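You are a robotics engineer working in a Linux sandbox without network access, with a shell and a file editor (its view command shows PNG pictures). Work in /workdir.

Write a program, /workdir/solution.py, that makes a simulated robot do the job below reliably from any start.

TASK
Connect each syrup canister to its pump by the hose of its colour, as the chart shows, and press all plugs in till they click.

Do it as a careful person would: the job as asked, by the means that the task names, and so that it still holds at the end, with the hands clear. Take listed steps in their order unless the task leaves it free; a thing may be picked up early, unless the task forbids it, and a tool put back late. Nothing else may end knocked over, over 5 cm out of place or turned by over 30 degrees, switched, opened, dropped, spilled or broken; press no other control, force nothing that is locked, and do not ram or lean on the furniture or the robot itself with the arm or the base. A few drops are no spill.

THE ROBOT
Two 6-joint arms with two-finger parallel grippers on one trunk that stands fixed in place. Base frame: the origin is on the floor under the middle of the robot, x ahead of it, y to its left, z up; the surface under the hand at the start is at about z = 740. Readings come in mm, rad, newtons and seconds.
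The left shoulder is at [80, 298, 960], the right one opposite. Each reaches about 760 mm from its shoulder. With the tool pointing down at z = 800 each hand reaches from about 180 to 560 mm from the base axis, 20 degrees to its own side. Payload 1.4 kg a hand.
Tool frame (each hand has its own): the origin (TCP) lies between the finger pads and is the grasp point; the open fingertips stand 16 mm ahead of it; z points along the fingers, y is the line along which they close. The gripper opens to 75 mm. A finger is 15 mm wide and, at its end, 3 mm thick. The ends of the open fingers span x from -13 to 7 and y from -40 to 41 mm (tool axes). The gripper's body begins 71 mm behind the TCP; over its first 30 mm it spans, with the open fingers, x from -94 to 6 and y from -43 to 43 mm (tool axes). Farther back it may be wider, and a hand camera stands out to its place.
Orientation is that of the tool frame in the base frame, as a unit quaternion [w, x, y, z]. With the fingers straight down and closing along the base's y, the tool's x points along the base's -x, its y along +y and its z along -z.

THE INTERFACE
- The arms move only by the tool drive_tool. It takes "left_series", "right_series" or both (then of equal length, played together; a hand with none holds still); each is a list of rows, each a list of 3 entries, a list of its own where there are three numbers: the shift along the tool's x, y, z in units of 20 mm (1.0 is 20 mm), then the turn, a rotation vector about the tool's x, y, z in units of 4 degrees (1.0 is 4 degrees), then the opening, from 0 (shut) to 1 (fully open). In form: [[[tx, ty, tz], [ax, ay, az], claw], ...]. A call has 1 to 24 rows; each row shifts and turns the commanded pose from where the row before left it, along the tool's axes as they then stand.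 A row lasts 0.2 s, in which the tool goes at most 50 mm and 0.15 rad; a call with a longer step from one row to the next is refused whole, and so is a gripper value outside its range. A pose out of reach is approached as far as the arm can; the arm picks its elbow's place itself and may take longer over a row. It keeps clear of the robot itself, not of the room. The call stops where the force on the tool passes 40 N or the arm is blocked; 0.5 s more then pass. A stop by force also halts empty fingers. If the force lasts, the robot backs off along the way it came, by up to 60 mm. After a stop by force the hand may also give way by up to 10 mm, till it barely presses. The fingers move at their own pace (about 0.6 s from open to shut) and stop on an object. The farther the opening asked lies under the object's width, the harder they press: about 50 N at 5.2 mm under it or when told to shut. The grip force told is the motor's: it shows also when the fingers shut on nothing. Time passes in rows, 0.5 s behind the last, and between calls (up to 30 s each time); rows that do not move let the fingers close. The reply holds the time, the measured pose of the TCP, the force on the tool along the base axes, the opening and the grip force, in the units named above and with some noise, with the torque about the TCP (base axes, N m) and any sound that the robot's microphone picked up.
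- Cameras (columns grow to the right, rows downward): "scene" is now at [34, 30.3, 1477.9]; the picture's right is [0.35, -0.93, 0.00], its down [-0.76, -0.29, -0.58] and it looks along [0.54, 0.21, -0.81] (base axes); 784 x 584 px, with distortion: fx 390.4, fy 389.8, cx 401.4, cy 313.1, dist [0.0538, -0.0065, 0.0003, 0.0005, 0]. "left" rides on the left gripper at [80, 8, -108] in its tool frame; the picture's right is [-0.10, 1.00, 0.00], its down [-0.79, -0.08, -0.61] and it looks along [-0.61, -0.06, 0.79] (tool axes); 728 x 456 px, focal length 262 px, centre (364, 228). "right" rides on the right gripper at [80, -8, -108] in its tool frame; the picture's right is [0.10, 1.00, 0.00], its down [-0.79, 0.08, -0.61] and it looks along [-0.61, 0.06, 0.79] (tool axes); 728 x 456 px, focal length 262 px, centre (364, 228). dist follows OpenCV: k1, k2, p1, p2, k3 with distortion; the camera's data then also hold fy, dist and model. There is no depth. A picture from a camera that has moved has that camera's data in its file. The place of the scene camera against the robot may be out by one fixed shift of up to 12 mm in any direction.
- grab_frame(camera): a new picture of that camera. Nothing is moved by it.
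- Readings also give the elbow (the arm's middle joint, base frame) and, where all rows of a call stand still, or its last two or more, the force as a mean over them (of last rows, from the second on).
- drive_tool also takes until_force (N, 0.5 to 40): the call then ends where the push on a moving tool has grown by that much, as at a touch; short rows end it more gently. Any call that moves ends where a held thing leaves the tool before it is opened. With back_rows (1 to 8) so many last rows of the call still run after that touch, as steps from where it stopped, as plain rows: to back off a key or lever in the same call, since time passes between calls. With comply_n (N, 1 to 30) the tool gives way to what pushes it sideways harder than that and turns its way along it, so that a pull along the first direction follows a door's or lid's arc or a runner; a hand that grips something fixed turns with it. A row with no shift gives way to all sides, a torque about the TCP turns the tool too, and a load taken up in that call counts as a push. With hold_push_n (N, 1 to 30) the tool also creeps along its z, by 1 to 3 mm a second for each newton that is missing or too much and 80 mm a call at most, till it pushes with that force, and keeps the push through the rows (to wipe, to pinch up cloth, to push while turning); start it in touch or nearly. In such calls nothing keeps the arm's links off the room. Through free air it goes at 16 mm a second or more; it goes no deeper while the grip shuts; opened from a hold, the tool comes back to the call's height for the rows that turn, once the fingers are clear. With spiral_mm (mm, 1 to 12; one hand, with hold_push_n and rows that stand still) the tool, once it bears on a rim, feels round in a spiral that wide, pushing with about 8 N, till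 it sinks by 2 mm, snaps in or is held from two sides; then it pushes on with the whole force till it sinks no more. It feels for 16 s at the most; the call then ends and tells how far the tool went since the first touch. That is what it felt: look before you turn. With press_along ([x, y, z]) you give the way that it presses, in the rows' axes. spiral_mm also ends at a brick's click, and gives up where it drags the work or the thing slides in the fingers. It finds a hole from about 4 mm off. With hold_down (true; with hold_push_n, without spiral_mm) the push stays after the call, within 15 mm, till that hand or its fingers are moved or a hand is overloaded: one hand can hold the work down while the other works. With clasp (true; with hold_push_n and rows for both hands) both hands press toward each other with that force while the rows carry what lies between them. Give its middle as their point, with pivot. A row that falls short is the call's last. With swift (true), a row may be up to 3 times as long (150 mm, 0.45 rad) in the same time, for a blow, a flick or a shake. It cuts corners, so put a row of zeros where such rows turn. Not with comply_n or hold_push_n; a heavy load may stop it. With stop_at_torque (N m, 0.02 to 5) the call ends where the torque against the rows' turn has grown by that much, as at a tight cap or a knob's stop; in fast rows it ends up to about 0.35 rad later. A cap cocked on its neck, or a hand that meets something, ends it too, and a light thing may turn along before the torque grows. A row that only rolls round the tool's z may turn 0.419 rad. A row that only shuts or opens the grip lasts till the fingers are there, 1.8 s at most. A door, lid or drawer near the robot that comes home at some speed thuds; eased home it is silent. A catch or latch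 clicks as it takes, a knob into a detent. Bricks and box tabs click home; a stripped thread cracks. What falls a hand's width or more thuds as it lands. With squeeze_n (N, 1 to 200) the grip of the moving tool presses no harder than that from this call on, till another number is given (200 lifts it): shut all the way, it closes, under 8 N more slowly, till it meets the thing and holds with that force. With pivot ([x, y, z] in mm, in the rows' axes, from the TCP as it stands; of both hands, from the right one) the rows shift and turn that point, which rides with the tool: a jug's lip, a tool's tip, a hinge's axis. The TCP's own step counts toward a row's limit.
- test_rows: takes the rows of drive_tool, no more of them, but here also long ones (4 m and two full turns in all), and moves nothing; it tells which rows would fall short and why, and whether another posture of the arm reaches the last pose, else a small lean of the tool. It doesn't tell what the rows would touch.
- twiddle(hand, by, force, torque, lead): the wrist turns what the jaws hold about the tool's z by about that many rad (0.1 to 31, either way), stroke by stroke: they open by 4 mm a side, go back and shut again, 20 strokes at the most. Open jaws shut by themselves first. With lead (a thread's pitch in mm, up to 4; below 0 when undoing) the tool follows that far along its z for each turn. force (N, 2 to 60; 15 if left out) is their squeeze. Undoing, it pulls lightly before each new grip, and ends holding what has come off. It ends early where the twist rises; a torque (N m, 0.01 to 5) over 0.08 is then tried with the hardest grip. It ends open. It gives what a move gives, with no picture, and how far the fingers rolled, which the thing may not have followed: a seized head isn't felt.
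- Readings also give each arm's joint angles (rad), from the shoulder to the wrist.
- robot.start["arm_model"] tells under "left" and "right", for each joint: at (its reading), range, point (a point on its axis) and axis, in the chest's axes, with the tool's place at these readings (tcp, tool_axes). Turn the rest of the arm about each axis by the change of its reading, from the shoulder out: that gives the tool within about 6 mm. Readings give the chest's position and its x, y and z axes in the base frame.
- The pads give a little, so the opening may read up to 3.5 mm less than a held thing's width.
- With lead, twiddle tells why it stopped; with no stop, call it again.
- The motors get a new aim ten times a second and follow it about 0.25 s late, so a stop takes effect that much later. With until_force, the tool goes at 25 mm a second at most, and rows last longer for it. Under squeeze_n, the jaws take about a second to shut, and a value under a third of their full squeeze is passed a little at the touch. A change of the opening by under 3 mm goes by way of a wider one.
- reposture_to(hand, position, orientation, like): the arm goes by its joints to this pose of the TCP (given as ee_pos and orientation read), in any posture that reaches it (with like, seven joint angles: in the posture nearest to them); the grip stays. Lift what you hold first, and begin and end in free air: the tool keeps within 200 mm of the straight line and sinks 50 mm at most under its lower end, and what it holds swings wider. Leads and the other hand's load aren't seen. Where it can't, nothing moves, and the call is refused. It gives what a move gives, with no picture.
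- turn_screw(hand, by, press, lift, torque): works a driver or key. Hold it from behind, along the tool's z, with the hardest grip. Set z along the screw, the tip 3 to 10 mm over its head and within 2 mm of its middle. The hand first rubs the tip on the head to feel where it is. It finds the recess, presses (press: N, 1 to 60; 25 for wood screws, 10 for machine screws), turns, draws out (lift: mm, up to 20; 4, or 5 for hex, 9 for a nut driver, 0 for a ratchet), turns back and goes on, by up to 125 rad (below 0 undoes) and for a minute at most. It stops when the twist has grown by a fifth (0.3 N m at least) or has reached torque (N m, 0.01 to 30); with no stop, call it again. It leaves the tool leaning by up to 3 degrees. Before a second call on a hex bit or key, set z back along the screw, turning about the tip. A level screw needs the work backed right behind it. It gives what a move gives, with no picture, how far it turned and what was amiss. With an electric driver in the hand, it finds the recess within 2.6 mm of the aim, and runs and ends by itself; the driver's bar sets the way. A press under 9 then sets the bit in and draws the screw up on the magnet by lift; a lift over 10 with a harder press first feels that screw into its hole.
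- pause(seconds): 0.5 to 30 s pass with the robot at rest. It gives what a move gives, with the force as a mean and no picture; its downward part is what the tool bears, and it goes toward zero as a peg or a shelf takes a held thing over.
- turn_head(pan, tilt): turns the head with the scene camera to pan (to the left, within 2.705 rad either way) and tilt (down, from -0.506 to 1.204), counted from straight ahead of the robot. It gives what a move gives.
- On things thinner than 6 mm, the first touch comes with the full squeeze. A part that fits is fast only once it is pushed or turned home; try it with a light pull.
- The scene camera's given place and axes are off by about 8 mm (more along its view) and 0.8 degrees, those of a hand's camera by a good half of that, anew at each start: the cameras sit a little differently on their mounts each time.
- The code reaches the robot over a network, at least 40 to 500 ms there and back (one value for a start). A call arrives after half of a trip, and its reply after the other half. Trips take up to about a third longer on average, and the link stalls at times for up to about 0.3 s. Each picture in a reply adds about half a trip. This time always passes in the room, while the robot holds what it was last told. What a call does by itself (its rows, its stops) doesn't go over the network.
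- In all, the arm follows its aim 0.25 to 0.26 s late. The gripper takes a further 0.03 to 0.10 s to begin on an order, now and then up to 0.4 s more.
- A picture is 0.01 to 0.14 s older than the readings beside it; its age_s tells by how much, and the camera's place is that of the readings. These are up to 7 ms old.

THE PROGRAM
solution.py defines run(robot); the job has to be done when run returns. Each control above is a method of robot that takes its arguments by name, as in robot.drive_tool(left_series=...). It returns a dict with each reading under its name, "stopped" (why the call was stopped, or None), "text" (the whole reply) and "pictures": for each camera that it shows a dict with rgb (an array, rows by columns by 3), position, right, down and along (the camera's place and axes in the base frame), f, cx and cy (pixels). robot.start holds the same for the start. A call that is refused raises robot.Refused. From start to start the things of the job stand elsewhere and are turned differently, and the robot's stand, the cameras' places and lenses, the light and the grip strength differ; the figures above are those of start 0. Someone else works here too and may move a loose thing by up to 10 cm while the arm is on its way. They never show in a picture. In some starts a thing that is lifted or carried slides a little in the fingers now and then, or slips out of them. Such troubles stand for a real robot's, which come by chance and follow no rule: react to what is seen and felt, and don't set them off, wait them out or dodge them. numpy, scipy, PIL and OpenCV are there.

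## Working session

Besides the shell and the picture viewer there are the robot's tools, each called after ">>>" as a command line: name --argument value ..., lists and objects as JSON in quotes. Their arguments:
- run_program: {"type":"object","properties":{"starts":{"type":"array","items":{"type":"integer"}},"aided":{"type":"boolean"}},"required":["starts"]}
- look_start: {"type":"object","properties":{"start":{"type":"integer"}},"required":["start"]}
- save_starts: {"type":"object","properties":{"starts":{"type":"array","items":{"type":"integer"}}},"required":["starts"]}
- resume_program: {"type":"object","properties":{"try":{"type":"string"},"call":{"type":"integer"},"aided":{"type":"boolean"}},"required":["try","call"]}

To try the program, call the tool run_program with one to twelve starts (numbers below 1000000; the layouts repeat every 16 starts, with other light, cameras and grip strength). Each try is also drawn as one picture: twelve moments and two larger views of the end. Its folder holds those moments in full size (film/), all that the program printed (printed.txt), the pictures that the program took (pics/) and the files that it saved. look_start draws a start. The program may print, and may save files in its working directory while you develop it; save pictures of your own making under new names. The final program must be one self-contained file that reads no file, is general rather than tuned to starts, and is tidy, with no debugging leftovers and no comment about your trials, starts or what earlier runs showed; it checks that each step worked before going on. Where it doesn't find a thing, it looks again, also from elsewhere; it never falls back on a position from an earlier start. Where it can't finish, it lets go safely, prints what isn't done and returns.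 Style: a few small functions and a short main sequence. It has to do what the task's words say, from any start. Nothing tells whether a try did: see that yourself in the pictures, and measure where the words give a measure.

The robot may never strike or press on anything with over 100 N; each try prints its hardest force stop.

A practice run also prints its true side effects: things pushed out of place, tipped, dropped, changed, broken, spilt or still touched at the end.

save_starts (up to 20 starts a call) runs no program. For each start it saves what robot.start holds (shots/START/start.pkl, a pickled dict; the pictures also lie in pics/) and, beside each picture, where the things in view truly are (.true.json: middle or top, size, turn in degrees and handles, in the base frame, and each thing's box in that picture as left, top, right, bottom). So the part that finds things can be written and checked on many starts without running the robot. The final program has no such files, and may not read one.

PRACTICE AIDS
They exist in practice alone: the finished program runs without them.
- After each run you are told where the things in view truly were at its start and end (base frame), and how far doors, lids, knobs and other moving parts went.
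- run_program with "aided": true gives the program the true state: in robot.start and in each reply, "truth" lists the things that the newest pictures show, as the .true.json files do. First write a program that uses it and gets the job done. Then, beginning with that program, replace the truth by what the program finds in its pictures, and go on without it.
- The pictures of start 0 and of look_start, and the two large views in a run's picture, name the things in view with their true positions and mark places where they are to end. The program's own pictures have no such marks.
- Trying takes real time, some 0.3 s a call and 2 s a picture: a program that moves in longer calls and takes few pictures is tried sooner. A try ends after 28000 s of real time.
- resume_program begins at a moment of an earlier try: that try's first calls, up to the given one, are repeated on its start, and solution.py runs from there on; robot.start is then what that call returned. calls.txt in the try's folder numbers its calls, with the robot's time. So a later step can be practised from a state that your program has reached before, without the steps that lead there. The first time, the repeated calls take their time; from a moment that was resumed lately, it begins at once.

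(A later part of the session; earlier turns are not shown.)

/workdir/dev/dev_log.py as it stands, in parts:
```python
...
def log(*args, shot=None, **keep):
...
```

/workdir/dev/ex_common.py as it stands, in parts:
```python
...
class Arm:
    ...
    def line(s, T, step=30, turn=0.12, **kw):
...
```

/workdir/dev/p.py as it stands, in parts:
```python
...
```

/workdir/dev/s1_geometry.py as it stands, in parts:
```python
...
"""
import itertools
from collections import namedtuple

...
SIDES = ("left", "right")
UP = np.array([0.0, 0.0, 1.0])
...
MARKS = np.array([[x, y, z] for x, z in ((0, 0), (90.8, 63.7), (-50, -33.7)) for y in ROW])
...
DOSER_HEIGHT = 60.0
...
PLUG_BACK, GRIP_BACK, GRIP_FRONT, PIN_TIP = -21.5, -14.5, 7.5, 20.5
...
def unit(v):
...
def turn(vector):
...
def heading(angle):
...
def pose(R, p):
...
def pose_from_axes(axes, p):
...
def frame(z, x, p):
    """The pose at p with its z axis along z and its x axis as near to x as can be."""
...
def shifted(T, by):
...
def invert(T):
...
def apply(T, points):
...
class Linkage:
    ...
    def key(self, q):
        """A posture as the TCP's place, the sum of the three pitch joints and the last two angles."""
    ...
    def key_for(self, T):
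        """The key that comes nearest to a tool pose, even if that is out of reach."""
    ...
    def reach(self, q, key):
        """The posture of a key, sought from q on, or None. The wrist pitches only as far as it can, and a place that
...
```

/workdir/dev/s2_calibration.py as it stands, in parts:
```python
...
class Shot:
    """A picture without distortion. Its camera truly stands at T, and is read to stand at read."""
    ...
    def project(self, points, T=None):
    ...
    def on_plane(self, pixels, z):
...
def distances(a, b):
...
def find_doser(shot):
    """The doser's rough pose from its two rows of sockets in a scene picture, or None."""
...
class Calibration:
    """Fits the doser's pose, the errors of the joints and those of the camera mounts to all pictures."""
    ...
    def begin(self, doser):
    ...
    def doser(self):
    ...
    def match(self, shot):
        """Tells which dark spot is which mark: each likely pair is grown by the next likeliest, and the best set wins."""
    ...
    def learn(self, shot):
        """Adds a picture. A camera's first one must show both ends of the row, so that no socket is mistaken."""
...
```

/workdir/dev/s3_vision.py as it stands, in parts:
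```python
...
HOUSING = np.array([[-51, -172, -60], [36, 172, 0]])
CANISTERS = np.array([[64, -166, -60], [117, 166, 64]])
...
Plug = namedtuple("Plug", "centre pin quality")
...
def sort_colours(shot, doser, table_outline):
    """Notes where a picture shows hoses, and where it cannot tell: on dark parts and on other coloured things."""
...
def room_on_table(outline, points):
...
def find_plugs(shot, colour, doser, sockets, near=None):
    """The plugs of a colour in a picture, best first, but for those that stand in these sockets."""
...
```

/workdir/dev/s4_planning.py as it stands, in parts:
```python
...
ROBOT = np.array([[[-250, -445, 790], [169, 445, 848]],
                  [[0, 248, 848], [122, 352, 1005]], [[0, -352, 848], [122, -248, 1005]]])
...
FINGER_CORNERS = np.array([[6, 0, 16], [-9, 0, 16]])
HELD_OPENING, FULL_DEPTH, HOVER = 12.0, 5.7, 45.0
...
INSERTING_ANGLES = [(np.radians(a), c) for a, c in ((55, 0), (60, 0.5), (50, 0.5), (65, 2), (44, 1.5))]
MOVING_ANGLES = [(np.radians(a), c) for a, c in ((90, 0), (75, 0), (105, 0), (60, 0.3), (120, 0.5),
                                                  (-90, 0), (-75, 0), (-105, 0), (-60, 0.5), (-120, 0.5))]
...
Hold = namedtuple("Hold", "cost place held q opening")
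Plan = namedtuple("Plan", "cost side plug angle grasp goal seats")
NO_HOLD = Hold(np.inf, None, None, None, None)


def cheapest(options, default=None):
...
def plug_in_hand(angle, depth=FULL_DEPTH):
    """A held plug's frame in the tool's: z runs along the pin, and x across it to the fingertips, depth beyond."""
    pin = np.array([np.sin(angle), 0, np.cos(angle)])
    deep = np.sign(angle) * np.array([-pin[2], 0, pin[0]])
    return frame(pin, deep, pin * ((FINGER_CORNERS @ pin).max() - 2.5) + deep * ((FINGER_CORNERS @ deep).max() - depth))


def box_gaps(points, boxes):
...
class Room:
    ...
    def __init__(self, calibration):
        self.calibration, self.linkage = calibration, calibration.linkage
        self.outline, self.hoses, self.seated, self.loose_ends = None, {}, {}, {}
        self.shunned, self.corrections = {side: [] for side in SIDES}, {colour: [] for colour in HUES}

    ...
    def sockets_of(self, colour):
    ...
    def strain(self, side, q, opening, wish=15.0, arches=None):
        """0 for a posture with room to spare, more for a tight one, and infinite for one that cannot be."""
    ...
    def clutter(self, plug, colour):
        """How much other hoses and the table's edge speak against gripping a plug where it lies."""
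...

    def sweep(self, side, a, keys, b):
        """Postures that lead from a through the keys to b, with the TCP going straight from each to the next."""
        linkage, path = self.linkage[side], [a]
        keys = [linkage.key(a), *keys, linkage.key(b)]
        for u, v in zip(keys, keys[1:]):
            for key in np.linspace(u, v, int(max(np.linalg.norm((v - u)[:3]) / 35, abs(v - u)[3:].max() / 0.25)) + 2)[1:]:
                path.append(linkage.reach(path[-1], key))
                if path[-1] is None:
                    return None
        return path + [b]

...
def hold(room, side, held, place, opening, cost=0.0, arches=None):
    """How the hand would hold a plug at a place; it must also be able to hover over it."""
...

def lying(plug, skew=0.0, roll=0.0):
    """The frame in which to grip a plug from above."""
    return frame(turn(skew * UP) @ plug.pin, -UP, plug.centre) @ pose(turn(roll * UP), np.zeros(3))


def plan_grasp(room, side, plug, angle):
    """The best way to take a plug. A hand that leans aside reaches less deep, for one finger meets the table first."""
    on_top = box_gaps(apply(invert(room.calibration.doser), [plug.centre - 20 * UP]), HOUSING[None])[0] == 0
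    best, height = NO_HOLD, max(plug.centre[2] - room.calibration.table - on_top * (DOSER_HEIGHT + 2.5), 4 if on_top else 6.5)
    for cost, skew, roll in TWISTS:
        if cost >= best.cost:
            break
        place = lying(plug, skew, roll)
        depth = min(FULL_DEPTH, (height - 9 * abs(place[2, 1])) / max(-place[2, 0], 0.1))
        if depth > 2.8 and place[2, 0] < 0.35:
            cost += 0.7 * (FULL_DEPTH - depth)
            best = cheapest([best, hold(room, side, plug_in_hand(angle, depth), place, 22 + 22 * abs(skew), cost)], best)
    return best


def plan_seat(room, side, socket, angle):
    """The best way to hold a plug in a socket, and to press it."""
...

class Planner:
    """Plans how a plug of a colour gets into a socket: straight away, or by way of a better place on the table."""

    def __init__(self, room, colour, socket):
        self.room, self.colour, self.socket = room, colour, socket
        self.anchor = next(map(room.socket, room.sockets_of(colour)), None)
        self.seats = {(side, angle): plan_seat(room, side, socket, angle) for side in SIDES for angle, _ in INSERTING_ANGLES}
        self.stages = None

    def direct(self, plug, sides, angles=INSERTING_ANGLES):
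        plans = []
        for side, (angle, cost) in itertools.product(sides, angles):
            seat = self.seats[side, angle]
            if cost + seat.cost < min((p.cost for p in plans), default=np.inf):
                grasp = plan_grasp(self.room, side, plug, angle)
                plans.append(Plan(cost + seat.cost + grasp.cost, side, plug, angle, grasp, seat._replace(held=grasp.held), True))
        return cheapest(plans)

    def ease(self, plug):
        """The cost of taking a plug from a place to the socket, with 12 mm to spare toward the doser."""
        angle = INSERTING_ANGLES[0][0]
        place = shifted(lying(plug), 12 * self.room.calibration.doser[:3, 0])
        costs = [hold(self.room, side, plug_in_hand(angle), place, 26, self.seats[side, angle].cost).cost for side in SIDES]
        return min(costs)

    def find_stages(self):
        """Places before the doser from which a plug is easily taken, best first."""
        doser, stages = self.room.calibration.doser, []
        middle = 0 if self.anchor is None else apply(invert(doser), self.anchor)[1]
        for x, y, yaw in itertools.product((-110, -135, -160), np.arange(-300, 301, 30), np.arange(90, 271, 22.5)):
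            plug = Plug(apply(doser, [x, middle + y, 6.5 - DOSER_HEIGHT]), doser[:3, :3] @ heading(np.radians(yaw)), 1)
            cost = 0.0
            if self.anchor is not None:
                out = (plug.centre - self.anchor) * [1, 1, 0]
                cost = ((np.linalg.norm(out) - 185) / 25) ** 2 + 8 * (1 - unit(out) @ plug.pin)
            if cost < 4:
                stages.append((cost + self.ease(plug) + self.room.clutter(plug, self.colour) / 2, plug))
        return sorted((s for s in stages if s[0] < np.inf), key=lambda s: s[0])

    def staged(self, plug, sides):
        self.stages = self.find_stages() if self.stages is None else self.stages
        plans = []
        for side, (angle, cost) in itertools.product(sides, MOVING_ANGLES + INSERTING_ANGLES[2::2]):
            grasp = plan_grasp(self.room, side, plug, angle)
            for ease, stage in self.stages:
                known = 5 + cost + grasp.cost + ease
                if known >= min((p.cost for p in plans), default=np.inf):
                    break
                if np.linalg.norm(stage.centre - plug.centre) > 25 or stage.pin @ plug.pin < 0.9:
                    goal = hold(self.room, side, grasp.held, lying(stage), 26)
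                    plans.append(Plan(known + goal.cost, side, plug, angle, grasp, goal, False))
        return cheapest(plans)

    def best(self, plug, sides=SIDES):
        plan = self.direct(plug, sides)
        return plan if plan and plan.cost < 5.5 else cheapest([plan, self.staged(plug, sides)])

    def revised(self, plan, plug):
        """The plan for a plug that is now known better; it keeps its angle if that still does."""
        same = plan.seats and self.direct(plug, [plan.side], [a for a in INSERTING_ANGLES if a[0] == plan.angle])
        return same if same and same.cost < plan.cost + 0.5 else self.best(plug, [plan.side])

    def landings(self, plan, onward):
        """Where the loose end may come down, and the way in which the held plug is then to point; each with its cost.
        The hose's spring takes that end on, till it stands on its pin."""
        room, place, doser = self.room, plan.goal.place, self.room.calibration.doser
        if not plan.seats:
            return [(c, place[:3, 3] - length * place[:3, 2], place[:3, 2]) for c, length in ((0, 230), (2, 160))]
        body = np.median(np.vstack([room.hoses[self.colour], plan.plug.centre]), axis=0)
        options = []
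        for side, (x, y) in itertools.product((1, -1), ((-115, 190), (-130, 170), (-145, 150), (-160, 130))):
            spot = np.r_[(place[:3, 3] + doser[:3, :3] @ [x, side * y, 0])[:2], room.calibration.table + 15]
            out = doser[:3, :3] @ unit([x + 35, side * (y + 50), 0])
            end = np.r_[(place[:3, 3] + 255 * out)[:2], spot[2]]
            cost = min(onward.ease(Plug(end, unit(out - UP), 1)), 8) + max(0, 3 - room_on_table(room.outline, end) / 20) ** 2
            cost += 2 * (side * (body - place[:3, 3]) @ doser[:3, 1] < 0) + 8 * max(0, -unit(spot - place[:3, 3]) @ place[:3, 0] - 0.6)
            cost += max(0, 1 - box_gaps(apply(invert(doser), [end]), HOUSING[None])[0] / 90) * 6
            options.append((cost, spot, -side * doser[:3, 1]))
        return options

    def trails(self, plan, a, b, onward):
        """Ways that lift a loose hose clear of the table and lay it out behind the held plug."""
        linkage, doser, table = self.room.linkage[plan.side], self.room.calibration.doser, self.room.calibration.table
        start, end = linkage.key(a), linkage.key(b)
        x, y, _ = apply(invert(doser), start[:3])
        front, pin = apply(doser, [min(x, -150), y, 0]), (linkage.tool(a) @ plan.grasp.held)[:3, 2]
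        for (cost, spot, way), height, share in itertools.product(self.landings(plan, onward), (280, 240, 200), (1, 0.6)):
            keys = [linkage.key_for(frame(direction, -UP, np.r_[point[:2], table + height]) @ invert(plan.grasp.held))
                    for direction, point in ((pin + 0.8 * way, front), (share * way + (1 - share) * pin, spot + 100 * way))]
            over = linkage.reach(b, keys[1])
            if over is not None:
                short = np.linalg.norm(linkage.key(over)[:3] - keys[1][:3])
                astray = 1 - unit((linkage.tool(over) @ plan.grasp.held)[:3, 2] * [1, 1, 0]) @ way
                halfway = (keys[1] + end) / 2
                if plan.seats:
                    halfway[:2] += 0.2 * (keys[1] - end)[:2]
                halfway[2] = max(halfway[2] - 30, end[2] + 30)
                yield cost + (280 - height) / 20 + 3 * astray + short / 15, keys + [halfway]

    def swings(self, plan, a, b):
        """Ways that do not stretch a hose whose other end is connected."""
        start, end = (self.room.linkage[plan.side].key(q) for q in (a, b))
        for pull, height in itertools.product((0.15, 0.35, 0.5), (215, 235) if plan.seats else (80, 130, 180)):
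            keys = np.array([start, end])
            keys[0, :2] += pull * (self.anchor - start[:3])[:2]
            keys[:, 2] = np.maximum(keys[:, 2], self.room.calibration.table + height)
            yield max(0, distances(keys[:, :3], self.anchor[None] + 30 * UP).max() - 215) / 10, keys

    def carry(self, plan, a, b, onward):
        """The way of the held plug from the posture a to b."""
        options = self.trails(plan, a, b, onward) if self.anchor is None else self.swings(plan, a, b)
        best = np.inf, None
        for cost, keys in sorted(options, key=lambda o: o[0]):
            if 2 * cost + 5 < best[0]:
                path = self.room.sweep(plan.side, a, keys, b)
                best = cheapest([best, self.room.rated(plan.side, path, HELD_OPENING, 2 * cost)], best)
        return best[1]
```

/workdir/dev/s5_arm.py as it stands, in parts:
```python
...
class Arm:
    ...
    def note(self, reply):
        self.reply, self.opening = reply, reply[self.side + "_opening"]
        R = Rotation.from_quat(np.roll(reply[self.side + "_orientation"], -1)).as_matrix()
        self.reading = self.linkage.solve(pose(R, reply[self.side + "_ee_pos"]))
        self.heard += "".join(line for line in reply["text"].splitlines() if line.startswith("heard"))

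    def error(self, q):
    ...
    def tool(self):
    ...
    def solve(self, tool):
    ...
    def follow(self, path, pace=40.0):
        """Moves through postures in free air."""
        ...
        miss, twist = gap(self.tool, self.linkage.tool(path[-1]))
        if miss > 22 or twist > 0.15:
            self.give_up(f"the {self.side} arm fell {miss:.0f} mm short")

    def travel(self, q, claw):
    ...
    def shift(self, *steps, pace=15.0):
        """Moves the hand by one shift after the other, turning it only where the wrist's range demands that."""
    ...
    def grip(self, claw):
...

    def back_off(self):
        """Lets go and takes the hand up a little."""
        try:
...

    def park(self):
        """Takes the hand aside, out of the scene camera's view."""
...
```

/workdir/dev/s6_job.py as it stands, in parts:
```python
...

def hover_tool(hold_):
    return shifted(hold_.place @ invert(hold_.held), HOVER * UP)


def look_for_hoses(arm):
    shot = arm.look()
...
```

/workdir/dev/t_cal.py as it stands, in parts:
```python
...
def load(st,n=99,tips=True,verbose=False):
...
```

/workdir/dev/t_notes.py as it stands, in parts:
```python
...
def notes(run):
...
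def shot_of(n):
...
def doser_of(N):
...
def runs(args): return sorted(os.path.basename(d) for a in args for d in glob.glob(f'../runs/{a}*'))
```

View /tmp/m.png

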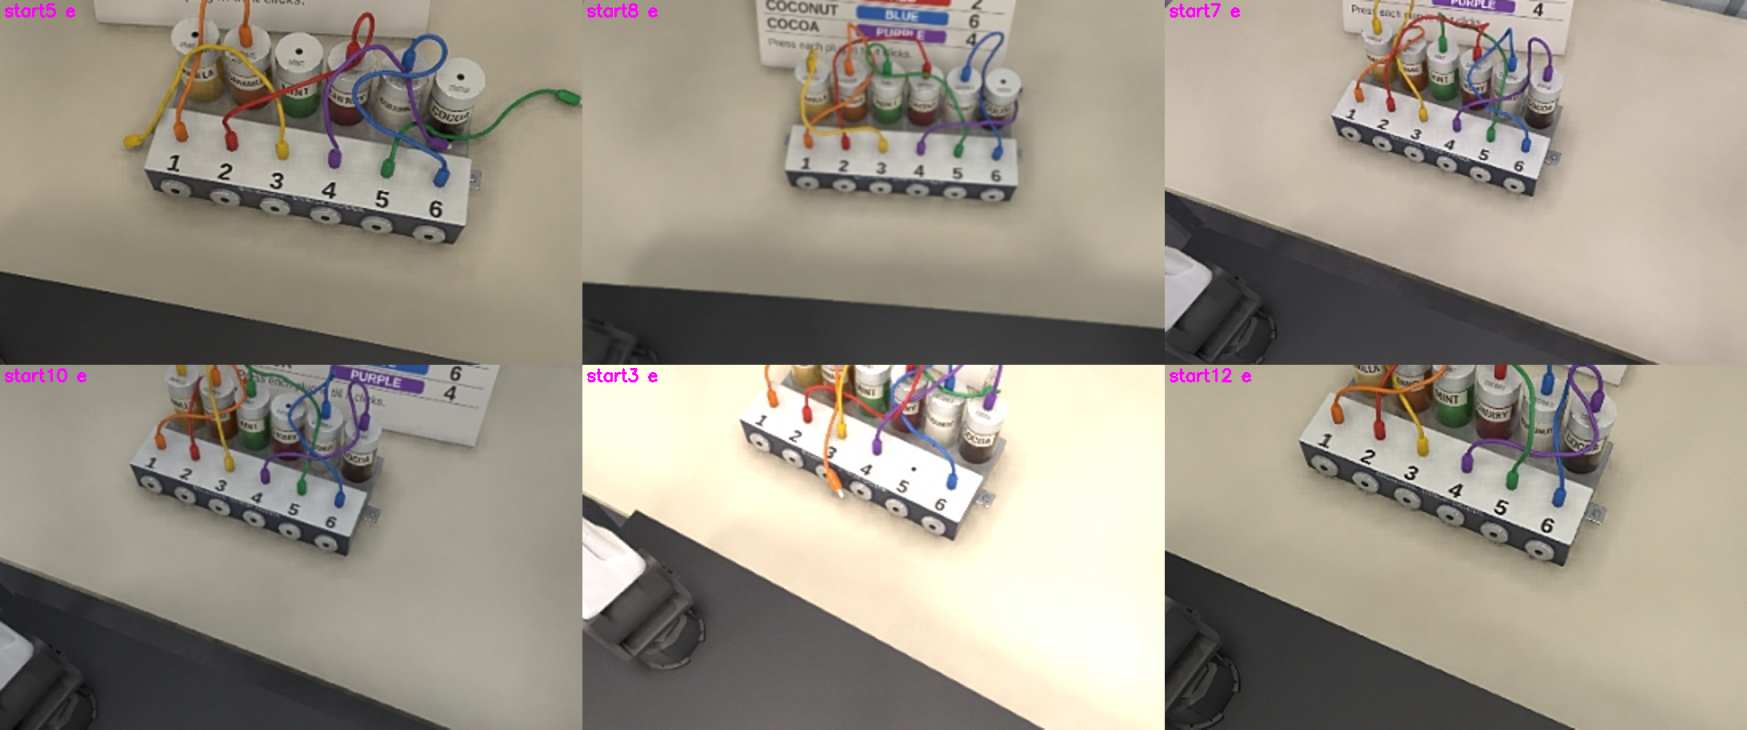

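```bash
cd /workdir/dev; cat > t_land.py <<'E'
from t_notes import *
import re
for run in runs(sys.argv[1:]):
    N=notes(run); D,outline=doser_of(N); print(run,D[:2,3].round()); lines=open(f'../runs/{run}/printed.txt').read().split('\n')
    surveys={n['pic']:n for n in N if n['tag']=='survey'}; staged=set(); seated={}; pend=None; land=''
    for l in lines:
        m=re.match(r'\s*(\d+) c(\d+) p(\d+) (\w+) ?(.*)',l)
        if not m: continue
        p,tag,rest=m.groups()[2:]
        if tag=='survey':
            sv=surveys[int(p)]
            if pend:
                col,sock,txt=pend; pend=None; A=apply(D,MARKS[sock])
                T=[np.array(t['centre']) for t in sv['truth'] or [] if t['name']==col+' hose plug' and np.linalg.norm(np.array(t['centre'])-A)>25]
                s=shot_of(sv); sort_colours(s,D,outline)
                if not T: T=[p.centre for p in find_plugs(s,col,D,[sock])][:1]
                b=apply(invert(D),T[0])-MARKS[sock] if T else None
                print('  ',col.ljust(6),sock,txt,'B',None if b is None else '(%d,%d,%d) r %d dir %d'%(*b[:2],b[2]+60,np.hypot(*b[:2]),np.degrees(np.arctan2(b[1],b[0]))))
        if tag=='CHOSEN': col,sock=rest.split()[:2]; before=sv
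        if tag=='landing': land=rest
        if tag=='top': c=np.array(re.search(r'\[([^\]]*)\]',rest).group(1).split(),float); yaw=float(re.search(r'yaw (\S+)',rest).group(1))
        if tag=='revised' and 'Plan' in rest: plan=rest
        if tag=='shut' and 'STAGE' in plan: staged.add(col)
        if tag=='SEATED':
            if col not in seated:
                s=shot_of(before); sort_colours(s,D,outline); H=s.on_plane(np.argwhere(s.colours[col]>.5)[:,::-1],D[2,3]-57)
                L=apply(invert(lying(Plug(c,heading(np.radians(yaw)),1))),H); near=L[(np.linalg.norm(L,axis=1)<170)&(L[:,2]<-60)]
                bump=np.median(near[:,1]) if len(near) else 0; bearing=float(re.search(r'dir (\S+)\)',plan).group(1))
                pend=col,int(sock),'%s yaw %4d bump %4d bearing %3d natural %4d %s'%('S' if col in staged else ' ',yaw,-bump,bearing,bearing-90*np.sign(bump),land)
            seated[col]=1
E
python3 t_land.py 014
```

```text
014_start10 [443. 275.]
   green  4   yaw -176 bump  -53 bearing   1 natural  -89  B (-13,-273,19) r 274 dir -92
   red    1   yaw -163 bump   57 bearing   1 natural   91  B (-32,247,23) r 249 dir 97
   purple 3   yaw -172 bump  -54 bearing   1 natural  -89  B (-32,-267,6) r 269 dir -96
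   blue   5   yaw -178 bump   53 bearing   1 natural   91  B (-94,235,22) r 253 dir 111
   yellow 2 S yaw   89 bump   61 bearing   1 natural   91  B (-48,-141,44) r 149 dir -108
   orange 0   yaw -161 bump  -54 bearing   1 natural  -89  B (-64,-262,22) r 270 dir -103
014_start12 [411. 212.]
   blue   5   yaw -171 bump   58 bearing  -2 natural   88  B (-145,229,22) r 272 dir 122
   yellow 2   yaw  170 bump   64 bearing  13 natural  103  B (-112,256,22) r 279 dir 113
   purple 3   yaw -171 bump  -58 bearing  -2 natural  -92  B (-15,-272,6) r 272 dir -93
   red    1   yaw  178 bump   60 bearing -17 natural   73  B (-14,271,20) r 271 dir 93
   green  4 S yaw  151 bump  -64 bearing  -2 natural  -92  B (-22,-268,18) r 269 dir -94
   orange 0 S yaw -145 bump  -64 bearing  -2 natural  -92  B (-128,-225,22) r 259 dir -119
014_start3 [396. 275.]
   green  4   yaw  158 bump  -57 bearing   0 natural  -90  B (-66,-250,18) r 258 dir -104
   red    1   yaw  169 bump   65 bearing -15 natural   75  B (-49,-157,45) r 164 dir -107
   yellow 2   yaw -176 bump   60 bearing -15 natural   75  B (-71,241,19) r 252 dir 106
   blue   5   yaw -166 bump   55 bearing   0 natural   90  B (-75,252,20) r 263 dir 106
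   purple 3   yaw  172 bump  -54 bearing  15 natural  -75  B (-28,-252,6) r 254 dir -96
   orange 0   yaw   16 bump   56 bearing   0 natural   90  B (-51,-140,42) r 149 dir -110
014_start5 [344.  67.]
   blue   5   yaw -174 bump   56 bearing  29 natural  119  B (-55,265,16) r 271 dir 101
   orange 0   yaw -179 bump  -58 bearing  29 natural  -61  B (-79,-222,18) r 236 dir -109
   yellow 2 S yaw  -88 bump  -50 bearing  29 natural  -61  B (12,182,21) r 183 dir 86
   green  4   yaw -104 bump  -36 bearing -31 natural -121  B (177,-203,8) r 269 dir -48
   red    1   yaw  173 bump   58 bearing  29 natural  119  B (-105,247,16) r 268 dir 113
   purple 3   yaw -101 bump   64 bearing  44 natural  134  B None
014_start7 [452. 222.]
   green  4   yaw  165 bump  -53 bearing   1 natural  -89  B (-96,-252,20) r 269 dir -110
   blue   5   yaw  175 bump   60 bearing   1 natural   91  B (-123,227,23) r 258 dir 118
   yellow 2   yaw  180 bump   61 bearing   1 natural   91  B (53,264,23) r 270 dir 78
   red    1   yaw  171 bump   59 bearing   1 natural   91  B (-42,257,21) r 260 dir 99
   purple 3   yaw  165 bump  -52 bearing   1 natural  -89  B (-63,-263,6) r 270 dir -103
   orange 0 S yaw -141 bump  -60 bearing   1 natural  -89  B (151,92,20) r 177 dir 31
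014_start8 [407.  22.]
   red    1   yaw  175 bump   47 bearing   0 natural   90  B (-106,216,19) r 241 dir 116
   blue   5   yaw -170 bump   47 bearing   0 natural   90  B (-79,252,21) r 264 dir 107
   orange 0   yaw -165 bump  -54 bearing   0 natural  -90  B (-101,-241,22) r 261 dir -112
   yellow 2   yaw  175 bump   53 bearing   0 natural   90  B (84,242,20) r 256 dir 70
   green  4   yaw  166 bump  -58 bearing   0 natural  -90  B (-51,-267,19) r 272 dir -100
   purple 3 S yaw  -75 bump    0 bearing   0 natural    0  B (97,-240,6) r 259 dir -68
```

```bash
cd /workdir; grep -l "pop" runs/*/printed.txt; for f in $(grep -l "pop" runs/00*/printed.txt runs/01[0-3]*/printed.txt | head -4); do echo == $f; grep -n -B8 -A2 "pop" $f | cut -c1-220 | head -40; done
```

```text
runs/012_start5/printed.txt
runs/014_start3/printed.txt
== runs/012_start5/printed.txt
99-  198 c114 p114 revised Plan(direct left a55 cost 0.0 g 0.0 open 22 roll 0 s 0.0 goal [345. 152.] dir 14)
100-          truth left [([355.0, 154.0, 812.0], -69.0, 1), ([315.0, 418.0, 756.0], 136.0, 46)]
101-  203 c116 p116 top view Plug([306.3 414.1 755.1] yaw 110 dip 43 q 0.89)
102-  203 c116 p116 revised Plan(direct left a55 cost 0.0 g 0.0 open 22 roll 0 s 0.0 goal [345. 152.] dir 14)
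103-  208 c121 p116 down [ 2.25  0.47 -0.62]
104-  209 c122 p116 shut 12.2 [ 1.28  0.25 -0.71]
105-          truth left [([355.0, 154.0, 812.0], -69.0, 1), ([313.0, 417.0, 798.0], 136.0, 47)]
106-  210 c124 p124 lifted
107:          !! drive_tool None ['heard: pop']
108-          truth left [([392.0, 370.0, 753.0], 87.0, 56), ([353.0, 157.0, 852.0], -147.0, 1)]
109-  221 c127 p127 hover [2 1 0 3] [-0.44 -0.6  -0.6 ]
```

```bash
cd /workdir; mkdir -p dev/bak2 && cp dev/s[0-9]_*.py dev/dev_log.py dev/bak2/; grep -n "p300" runs/014_start7/printed.txt | cut -c1-200; grep -n " p201 " runs/014_start5/printed.txt | cut -c1-200
```

```text
237:  540 c300 p300 hover [11] [ 0.73  0.96 -0.25] 1.5
238:  543 c302 p300 probe [1. 0.] [  1.84   0.41 -10.08]
239:  546 c303 p300 press 5 [0.68 1.15 6.48] [-2.5, 0.7, 6.9] False
240:  547 c304 p300 press 9 [1.07 1.52 6.51] [-4.4, 1.2, 14.0] False
241:  548 c305 p300 press 11 [1.46 2.73 6.85] [-7.1, 1.7, 15.5] False
242:  549 c306 p300 press 13 [1.52 2.57 7.16] [-9.1, 3.2, 15.5] False
243:  550 c307 p300 press 16 [1.5  2.29 7.43] [-10.6, 2.8, 18.3] False
244:  551 c308 p300 press 19 [2.12 2.77 8.15] [-12.7, 3.9, 19.9] False
245:  552 c309 p300 press 22 [ 4.49  3.1  10.09] [-7.8, 1.5, 18.9] False
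247:  554 c311 p300 SEATED red 9
159:  372 c201 p201 hover [ 4  3 12 14] [-0.73  0.59  0.41] -0.5
160:  375 c203 p201 probe [1. 0.] [ 2.49 -0.64 -9.65]
161:  378 c204 p201 press 5 [ 3.38 -1.64  0.82] [-3.3, -2.7, 9.0] False
162:  381 c206 p201 probe [-0.43  0.98] [ 1.07  0.17 -9.4 ]
163:  383 c207 p201 press 5 [ 0.34 -0.87  6.9 ] [-1.3, -0.8, 8.3] False
164:  385 c208 p201 press 9 [-0.43 -0.46 10.35] [-6.1, -2.6, 12.5] False
165:  385 c209 p201 press 11 [-0.63 -0.52 10.77] [-5.7, -4.6, 15.4] False
166:  386 c210 p201 press 13 [-0.46 -0.38 10.71] [-7.5, -4.1, 15.6] False
167:  387 c211 p201 press 16 [-0.61 -1.5  11.83] [-9.9, -6.7, 15.8] False
168:  388 c212 p201 press 19 [ 0.28 -1.56 11.95] [-11.7, -6.5, 19.1] False
169:  389 c213 p201 press 22 [ 1.01 -1.4  12.29] [-13.2, -9.1, 22.3] False
170:  396 c218 p201 press 9 [-1.24 -1.36 10.98] [-6.4, -4.9, 16.3] False
171:  397 c219 p201 press 11 [-1.23 -1.4  11.22] [-8.2, -4.6, 16.1] False
172:  398 c220 p201 press 13 [-0.77 -1.34 11.41] [-8.6, -6.4, 19.0] False
173:  398 c221 p201 press 16 [-0.37 -1.21 11.97] [-11.7, -7.8, 20.5] False
174:  399 c222 p201 press 19 [ 0.66 -1.21 12.27] [-12.6, -9.6, 22.2] False
175:  400 c223 p201 press 22 [ 2.45 -1.48 12.19] [-13.9, -9.3, 20.7] False
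```

```bash
cd /workdir; python3 dev/p.py 3 014_start8:391 014_start12:290:375 014_start7:420 014_start10:367 014_start5:256
```

```text
(no output)
```

View /tmp/m.png

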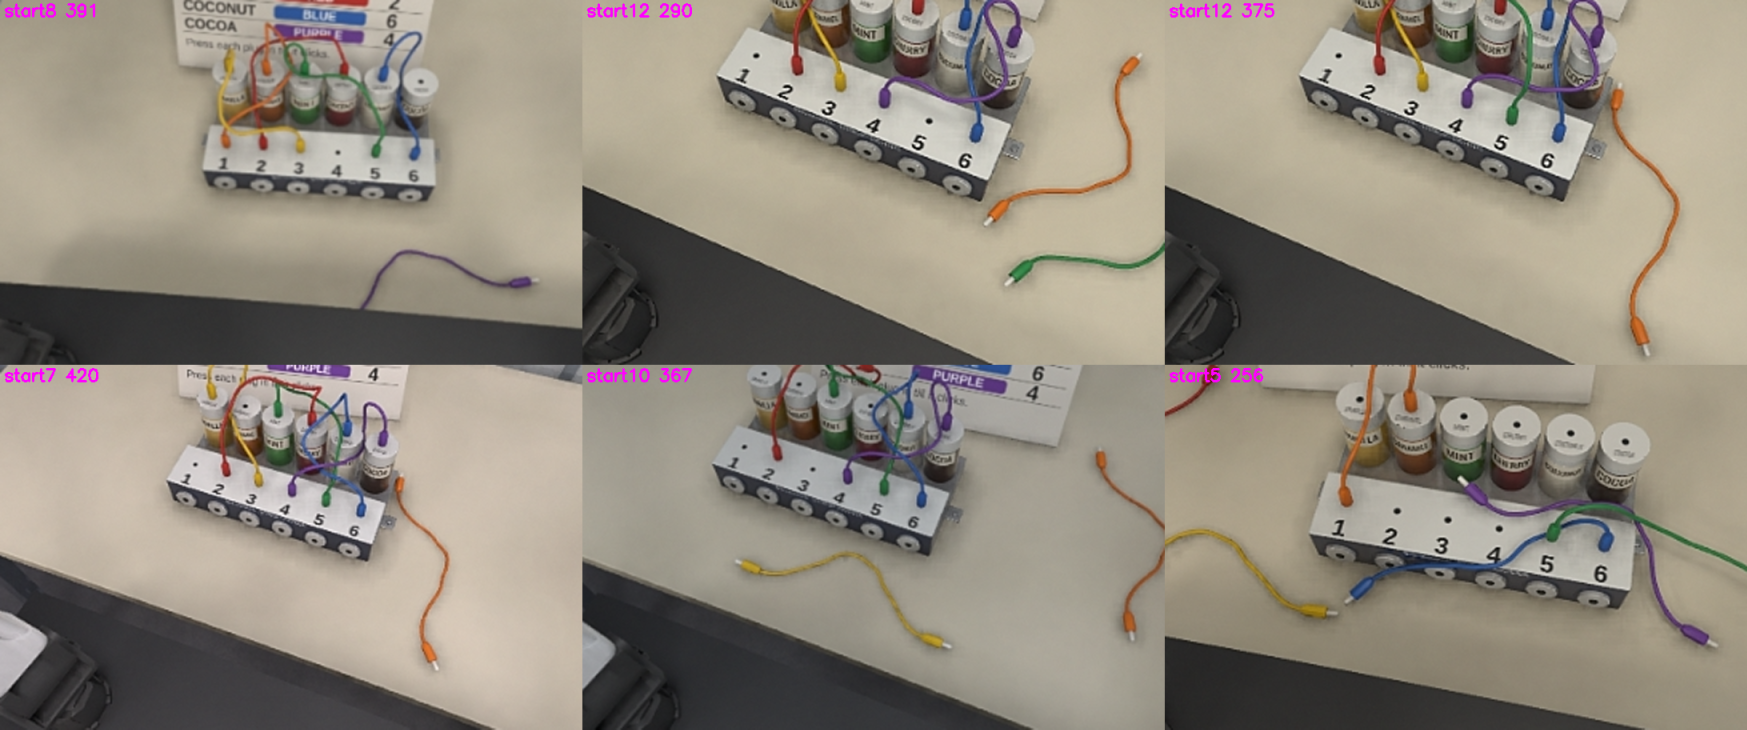

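```bash
cd /workdir/dev; python3 - <<'E'
import re
def sub(f,a,b):
    t=open(f).read(); assert t.count(a)==1,(f,a,t.count(a)); open(f,'w').write(t.replace(a,b))
sub('s1_geometry.py','import itertools\n','import functools\nimport itertools\n')
f='s4_planning.py'
sub(f,'''        self.outline, self.hoses, self.seated, self.loose_ends = None, {}, {}, {}
''','''        self.outline, self.hoses, self.seated, self.loose_ends, self.unsure = None, {}, {}, {}, set()
''')
sub(f,'''    def sweep(self, side, a, keys, b):''','''    def bend(self, plug, colour):
        """Whether a hose that lies free curves to the left (1) or to the right (-1) as seen from before its plug."""
        points = apply(invert(lying(plug)), self.hoses[colour])
        return -1 if points[np.linalg.norm(points, axis=1) < 130, 1].sum() > 0 else 1

    def peril(self, point):
        """How much speaks against a hose's end at a point: the table's edge, and the robot's plate that hides it."""
        return max(0, 3 - room_on_table(self.outline, point) / 20) ** 2 + max(0, ROBOT[0, 1, 0] + 45 - point[0]) / 8

    def sweep(self, side, a, keys, b):''')
sub(f,'''    """The frame in which to grip a plug from above."""
    return frame(turn(skew * UP) @ plug.pin, -UP, plug.centre) @ pose(turn(roll * UP), np.zeros(3))
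''','''    """The frame in which to grip a plug from above. Skew fingers squeeze it forward, so they take it farther ahead."""
    pin = turn(skew * UP) @ plug.pin
    return frame(pin, -UP, plug.centre + 6 * (pin - plug.pin) + 5 * abs(skew) * pin) @ pose(turn(roll * UP), np.zeros(3))
''')
sub(f,'''            cost += 0.7 * (FULL_DEPTH - depth)
            best = cheapest([best, hold(room, side, plug_in_hand(angle, depth), place, 22 + 22 * abs(skew), cost)], best)
''','''            for opening, more in [(40, 0), (22, 0.8)] if plug.pin[2] < -0.4 else [(22, 0)]:
                best = cheapest([best, hold(room, side, plug_in_hand(angle, depth), place, opening + 22 * abs(skew),
                                            cost + more + 0.7 * (FULL_DEPTH - depth))], best)
''')
sub(f,'''    """The best way to take a plug. A hand that leans aside reaches less deep, for one finger meets the table first."""''',
'''    """The best way to take a plug. A hand that leans aside reaches less deep, for one finger meets the table first.
    Over a plug that stands, it opens wide to pass the hose."""''')
sub(f,'(FINGER_CORNERS @ pin).max() - 2.5)','(FINGER_CORNERS @ pin).max() - 3.2)')
t=open(f).read(); t=t[:t.index('class Planner:')]+'''class Planner:
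    """Plans how a plug of a colour gets into the first of its open sockets: straight away, or by way of a stage,
    which is a better place on the table. The anchor is the socket in which the hose's other end sits."""

    def __init__(self, room, colour, sockets):
        self.room, self.colour, self.socket, self.doser = room, colour, sockets[0], room.calibration.doser
        self.anchor = next(map(room.socket, room.sockets_of(colour)), None)
        self.onward = Planner(room, colour, sockets[1:]) if sockets[1:] else None
        self.seat = functools.cache(lambda side, angle: plan_seat(room, side, self.socket, angle))

    def direct(self, plug, sides, angles=INSERTING_ANGLES):
        best = NO_PLAN
        for side, (angle, cost) in itertools.product(sides, angles):
            seat = self.seat(side, angle)
            if cost + seat.cost < best.cost:
                grasp = plan_grasp(self.room, side, plug, angle)
                plan = Plan(cost + seat.cost + grasp.cost, side, plug, angle, grasp, seat._replace(held=grasp.held), True)
                best = cheapest([best, plan], best)
        return best

    def ease(self, plug):
        """The cost of taking a plug from a place to the socket, with 12 mm to spare toward the doser."""
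        angle = INSERTING_ANGLES[0][0]
        place = shifted(lying(plug), 12 * self.doser[:3, 0])
        return min(hold(self.room, side, plug_in_hand(angle), place, 26, self.seat(side, angle).cost).cost for side in SIDES)

    @functools.cached_property
    def stages(self):
        """Places before the doser from which a plug is easily taken, best first."""
        stages, middle = [], 0 if self.anchor is None else apply(invert(self.doser), self.anchor)[1]
        for x, y, yaw in itertools.product((-110, -135, -160), np.arange(-330, 331, 30), np.radians(np.arange(90, 271, 22.5))):
            local = Plug(np.array([x, middle + y, 6.5 - DOSER_HEIGHT]), heading(yaw), 1)
            plug = Plug(apply(self.doser, local.centre), self.doser[:3, :3] @ local.pin, 1)
            if self.anchor is None:
                hose = local.centre - np.outer([90, 180, 270], local.pin)
                cost = 2 * (box_gaps(hose, np.array([HOUSING, CANISTERS])).min() < 30)
                cost += max(0, 2 - room_on_table(self.room.outline, apply(self.doser, hose[-1])) / 70) ** 2
            else:
                out = (plug.centre - self.anchor) * [1, 1, 0]
                cost = ((np.linalg.norm(out) - 185) / 25) ** 2 + 8 * (1 - unit(out) @ plug.pin)
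            if cost < 4:
                stages.append((cost + self.ease(plug) + self.room.clutter(plug, self.colour) / 2, plug))
        return sorted((s for s in stages if s[0] < np.inf), key=lambda s: s[0])

    def staging(self, side, plug, angle, grasp, cost=0.0, best=NO_PLAN):
        """The plan that lays a plug down at a stage, if it is better than the best so far."""
        for ease, stage in self.stages:
            if cost + grasp.cost + ease >= best.cost:
                break
            if np.linalg.norm(stage.centre - plug.centre) > 25 or stage.pin @ plug.pin < 0.9:
                goal = hold(self.room, side, grasp.held, lying(stage), 26)
                best = cheapest([best, Plan(cost + grasp.cost + ease + goal.cost, side, plug, angle, grasp, goal, False)], best)
        return best

    def best(self, plug, sides=SIDES):
        best = self.direct(plug, sides)
        for side, (angle, cost) in itertools.product(sides, MOVING_ANGLES + INSERTING_ANGLES[2::2]):
            if 5.5 + cost < best.cost:
                best = self.staging(side, plug, angle, plan_grasp(self.room, side, plug, angle), 5 + cost, best)
        return best

    def revised(self, plan, plug):
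        """The plan for a plug that is now known better; it keeps its angle if that still does."""
        same = self.direct(plug, [plan.side], [a for a in INSERTING_ANGLES if plan.seats and a[0] == plan.angle])
        return same if same.cost < plan.cost + 0.5 else self.best(plug, [plan.side])

    def pulling(self, socket):
        """The plan that takes a plug out of a socket and lays it down."""
        best, plug = NO_PLAN, Plug(self.room.socket(socket) + GRIP_FRONT * UP, -UP, 1)
        for side, (angle, cost) in itertools.product(SIDES, INSERTING_ANGLES):
            best = self.staging(side, plug, angle, plan_seat(self.room, side, socket, angle), cost, best)
        return best

    def landings(self, bend):
        """Where the loose end may come down when the first plug is seated, each with its cost: on the side to which
        the hose curves. Its spring then takes that end outward, till it stands on its pin."""
        room, socket, options = self.room, self.room.socket(self.socket) * [1, 1, 0] + (self.room.calibration.table + 15) * UP, []
        for x, y in ((-115, 190), (-130, 170), (-145, 150), (-160, 130), (-175, 110)):
            outs = [self.doser[:3, :3] @ heading(bend * (np.arctan2(y + 50, x + 35) + stray)) for stray in (-0.3, -0.1, 0.1)]
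            costs = [min(self.onward.ease(Plug(socket + 262 * out, unit(out - UP), 1)), 8) + room.peril(socket + 262 * out) for out in outs]
            options.append((np.mean(costs), socket + self.doser[:3, :3] @ [x, bend * y, 0], -bend * self.doser[:3, 1]))
        return options

    def outlook(self, plug):
        """The cost of the second end, if this plug is the first."""
        return min(cost for cost, _, _ in self.landings(self.room.bend(plug, self.colour))) if self.onward else 0

    def trails(self, plan, a, b, bend):
        """Ways that lift a loose hose clear of the table and lay it out behind the held plug."""
        linkage, table, place = self.room.linkage[plan.side], self.room.calibration.table, plan.goal.place
        start, end = linkage.key(a), linkage.key(b)
        x, y, _ = apply(invert(self.doser), start[:3])
        front, pin = apply(self.doser, [min(x, -150), y, 0]), (linkage.tool(a) @ plan.grasp.held)[:3, 2]
        landings = self.landings(bend) if plan.seats else [(c, apply(place, -s * UP), place[:3, 2]) for c, s in ((0, 230), (2, 160))]
        for (cost, spot, way), height, share in itertools.product(landings, (280, 240, 200), (1, 0.6)):
            keys = [linkage.key_for(frame(direction, -UP, np.r_[point[:2], table + height]) @ invert(plan.grasp.held))
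                    for direction, point in ((pin + 0.8 * way, front), (share * way + (1 - share) * pin, spot + 100 * way))]
            over = linkage.reach(b, keys[1])
            if over is not None:
                short = np.linalg.norm(linkage.key(over)[:3] - keys[1][:3])
                astray = 1 - unit((linkage.tool(over) @ plan.grasp.held)[:3, 2] * [1, 1, 0]) @ way
                over_hand = max(0, -unit(spot - place[:3, 3]) @ place[:3, 0] - 0.7)
                halfway = (keys[1] + end) / 2
                if plan.seats:
                    halfway[:2] += 0.2 * (keys[1] - end)[:2]
                halfway[2] = max(halfway[2] - 30, end[2] + 30)
                yield cost + (280 - height) / 20 + 3 * astray + short / 15 + 8 * over_hand, keys + [halfway]

    def swings(self, plan, a, b):
        """Ways that do not stretch a hose whose other end is connected."""
        start, end = (self.room.linkage[plan.side].key(q) for q in (a, b))
        for pull, height in itertools.product((0.15, 0.35, 0.5), (215, 235) if plan.seats else (80, 130, 180)):
            keys = np.array([start, end])
            keys[0, :2] += pull * (self.anchor - start[:3])[:2]
            keys[:, 2] = np.maximum(keys[:, 2], min(start[2] + 20, self.room.calibration.table + 215))
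            keys[:, 2] = np.maximum(keys[:, 2], self.room.calibration.table + height)
            yield max(0, distances(keys[:, :3], self.anchor[None] + 30 * UP).max() - 215) / 10, keys

    def carry(self, plan, a, bend):
        """The way of the held plug from the posture a to the hover over its goal."""
        b = self.room.linkage[plan.side].solve(hover_tool(plan.goal))
        best = np.inf, None, None
        for cost, keys in sorted(self.trails(plan, a, b, bend) if self.anchor is None else self.swings(plan, a, b), key=lambda o: o[0]):
            if 2 * cost + 5 < best[0]:
                rated = self.room.rated(plan.side, self.room.sweep(plan.side, a, keys, b), HELD_OPENING, 2 * cost)
                best = cheapest([best, rated and (*rated, keys)], best)
        log('landing', bend, best[1] and (best[2][1][:3] - plan.goal.place[:3, 3]).round(), round(best[0], 1))  #dev
        return best[1]
'''
t=t.replace('''NO_HOLD = Hold(np.inf, None, None, None, None)
''','''NO_HOLD, NO_PLAN = Hold(np.inf, *[None] * 4), Plan(np.inf, *[None] * 6)
''').replace('''def lying(plug, skew''','''def hover_tool(hold_):
    return shifted(hold_.place @ invert(hold_.held), HOVER * UP)


def lying(plug, skew''')
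open(f,'w').write(t)

f='s5_arm.py'
sub(f,'''        self.heard += "".join(line for line in reply["text"].splitlines() if line.startswith("heard"))
''','''        heard = "".join(line for line in reply["text"].splitlines() if line.startswith("heard"))
        self.heard += heard
        if "pop" in heard:
            self.room.unsure.update(list(self.room.seated)[-1:])
''')
sub(f,'''        if miss > 22 or twist > 0.15:
''','''        if miss > 22 or twist > 0.15:
            log('SHORT', self.reading, self.aim, self.reply[self.side + '_ft_force'], self.reply[self.side + '_joint angles'])  #dev
''')
t=open(f).read()
a=t.index('    def back_off(self):'); b=t.index('    def park(self):')
t=t[:a]+'''    def way_back(self, tool):
        """The shift that draws the hand back along its fingers, from under the hoses, as far as there is room."""
        shifts = [-length * tool[:3, 2] for length in (80, 50, 25)]
        return next((s for s in shifts if self.room.strain(self.side, self.linkage.solve(shifted(tool, s)), 26) < np.inf), 15 * UP)

    def back_off(self):
        """Lets go, and takes the hand back and up."""
        try:
            self.grip(max(self.claw, 26))
            self.shift(self.way_back(self.tool), 35 * UP)
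        except Trouble as trouble:
            print(trouble)

'''+t[b:]
open(f,'w').write(t)
E
python3 - <<'E'
import cv2,glob,numpy as np
fs=sorted(glob.glob('/workdir/runs/014_start8/pics/*.png'))[3:18]
print([f.split('/')[-1] for f in fs])
ims=[cv2.resize(cv2.imread(f),(546,342)) for f in fs[1:13]]
cv2.imwrite('/tmp/m.png',np.vstack([np.hstack(ims[i:i+3]) for i in range(0,12,3)]))
E
```

```text
['006_scene.png', '010_left.png', '013_left.png', '015_left.png', '018_left.png', '020_left.png', '023_left.png', '025_left.png', '031_right.png', '033_right.png', '036_right.png', '038_right.png', '041_right.png', '043_right.png', '046_right.png']
```

View /tmp/m.png

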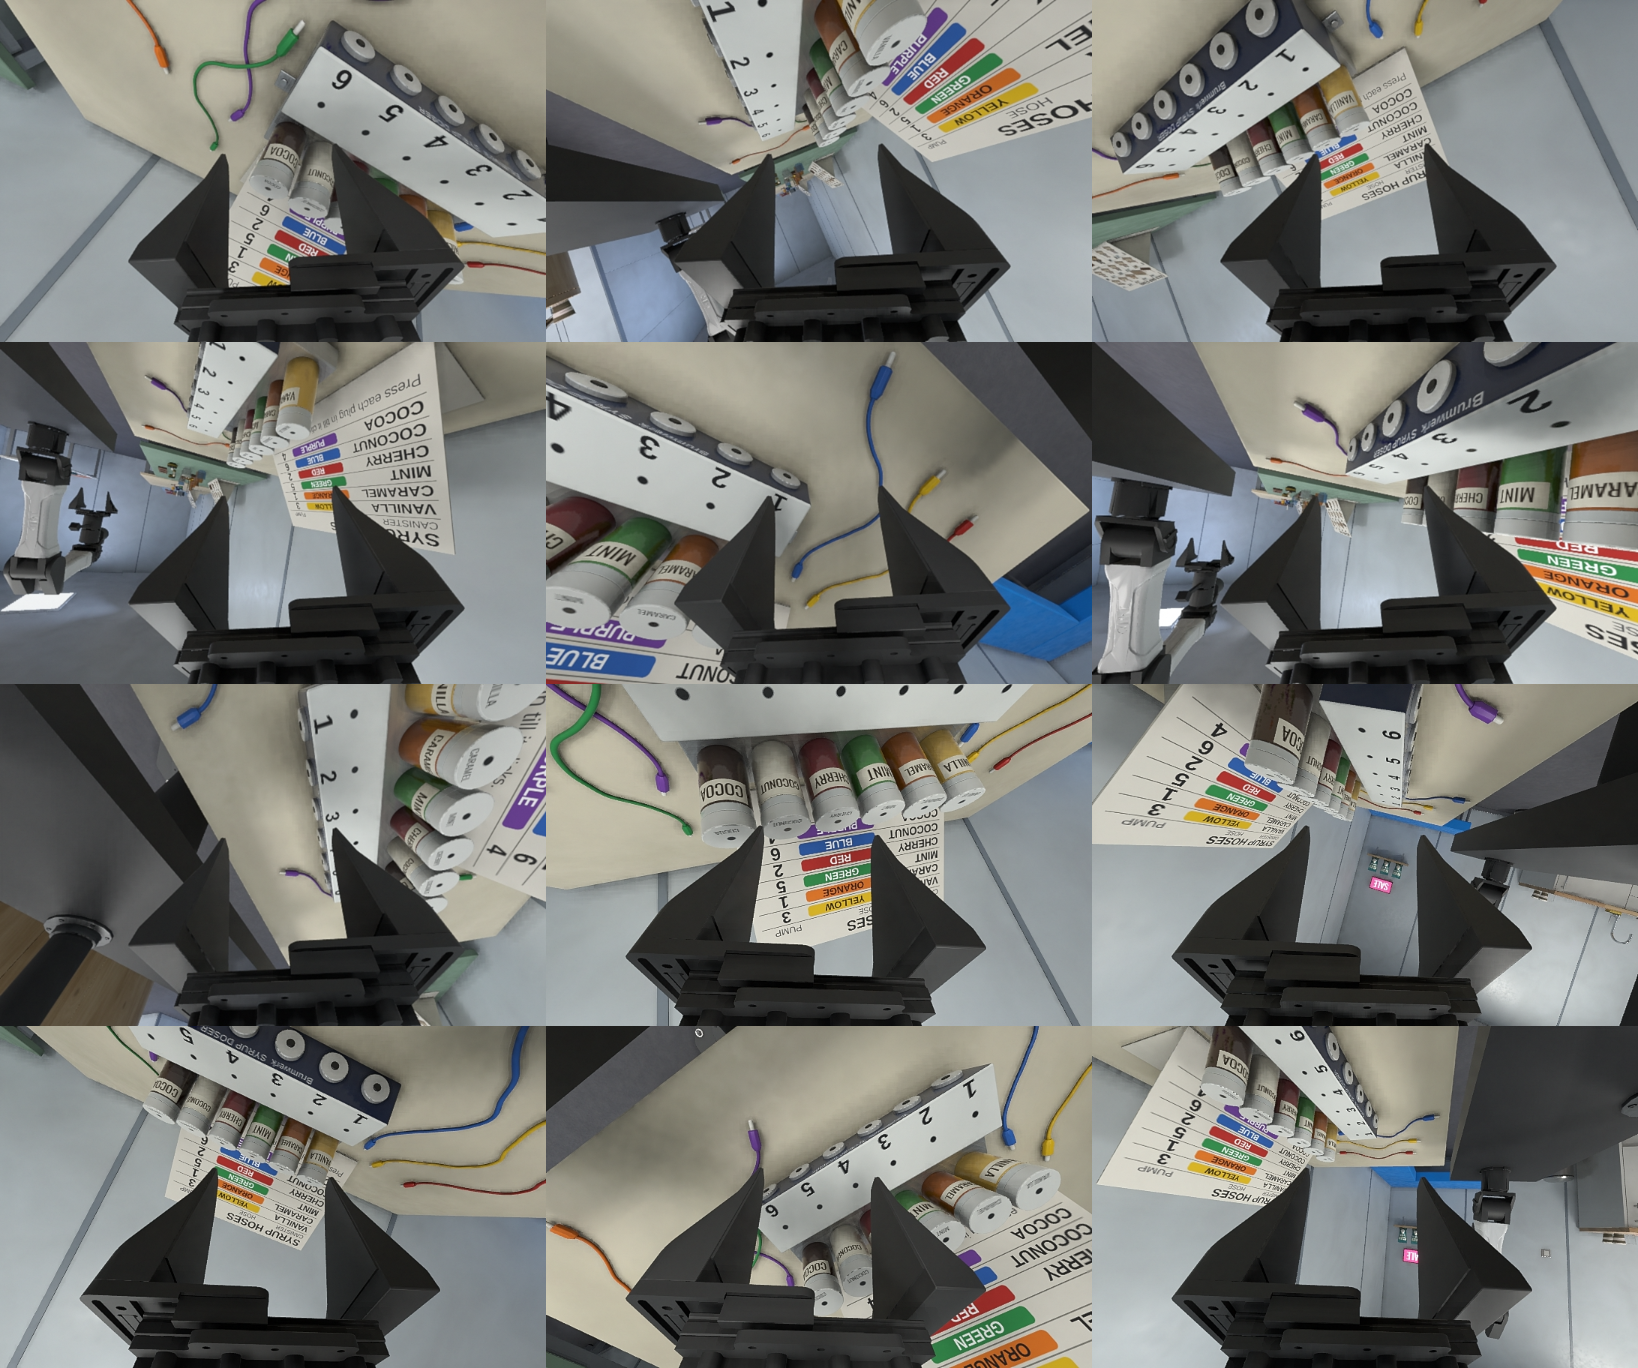

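```bash
cd /workdir/dev; ls ../shots; cat > t_chart0.py <<'E'
from t_plan import *
def flat(shot,T,us,vs):
    P=apply(T,np.stack(np.broadcast_arrays(us[None],vs[:,None],0.),-1))
    return cv2.remap(shot.rgb,shot.project(P).astype(np.float32),None,cv2.INTER_CUBIC)
ims=[]
for st in range(16):
    start=pickle.load(open(f'../shots/{st}/start.pkl','rb')); c=Calibration(start); sc=Shot('scene',start['pictures']['scene'])
    c.begin(find_doser(sc)); c.learn(sc); l=np.radians(29)
    T=c.doser@pose_from_axes([[0,-1,0],[-np.sin(l),0,-np.cos(l)],[np.cos(l),0,-np.sin(l)]],[283,0,70])
    a=flat(sc,T,np.arange(-210,210.),np.arange(-130,130.))
    L=pose_from_axes([[0,-1,0],[-1,0,0],[0,0,-1]],[0,0,0])
    b=flat(sc,c.doser@shifted(L,[90.8,0,63.7]),np.arange(-210,210.),np.arange(0,30.))
    d=flat(sc,c.doser@L,np.arange(-210,210.),np.arange(10,50.))
    ims.append(np.vstack([a,b,d])[...,::-1])
cv2.imwrite('/tmp/m.png',np.vstack([np.hstack(ims[i:i+4]) for i in range(0,16,4)]))
E
python3 t_chart0.py
```

```text
0
1
10
11
12
13
14
15
2
3
4
5
6
7
8
9
```

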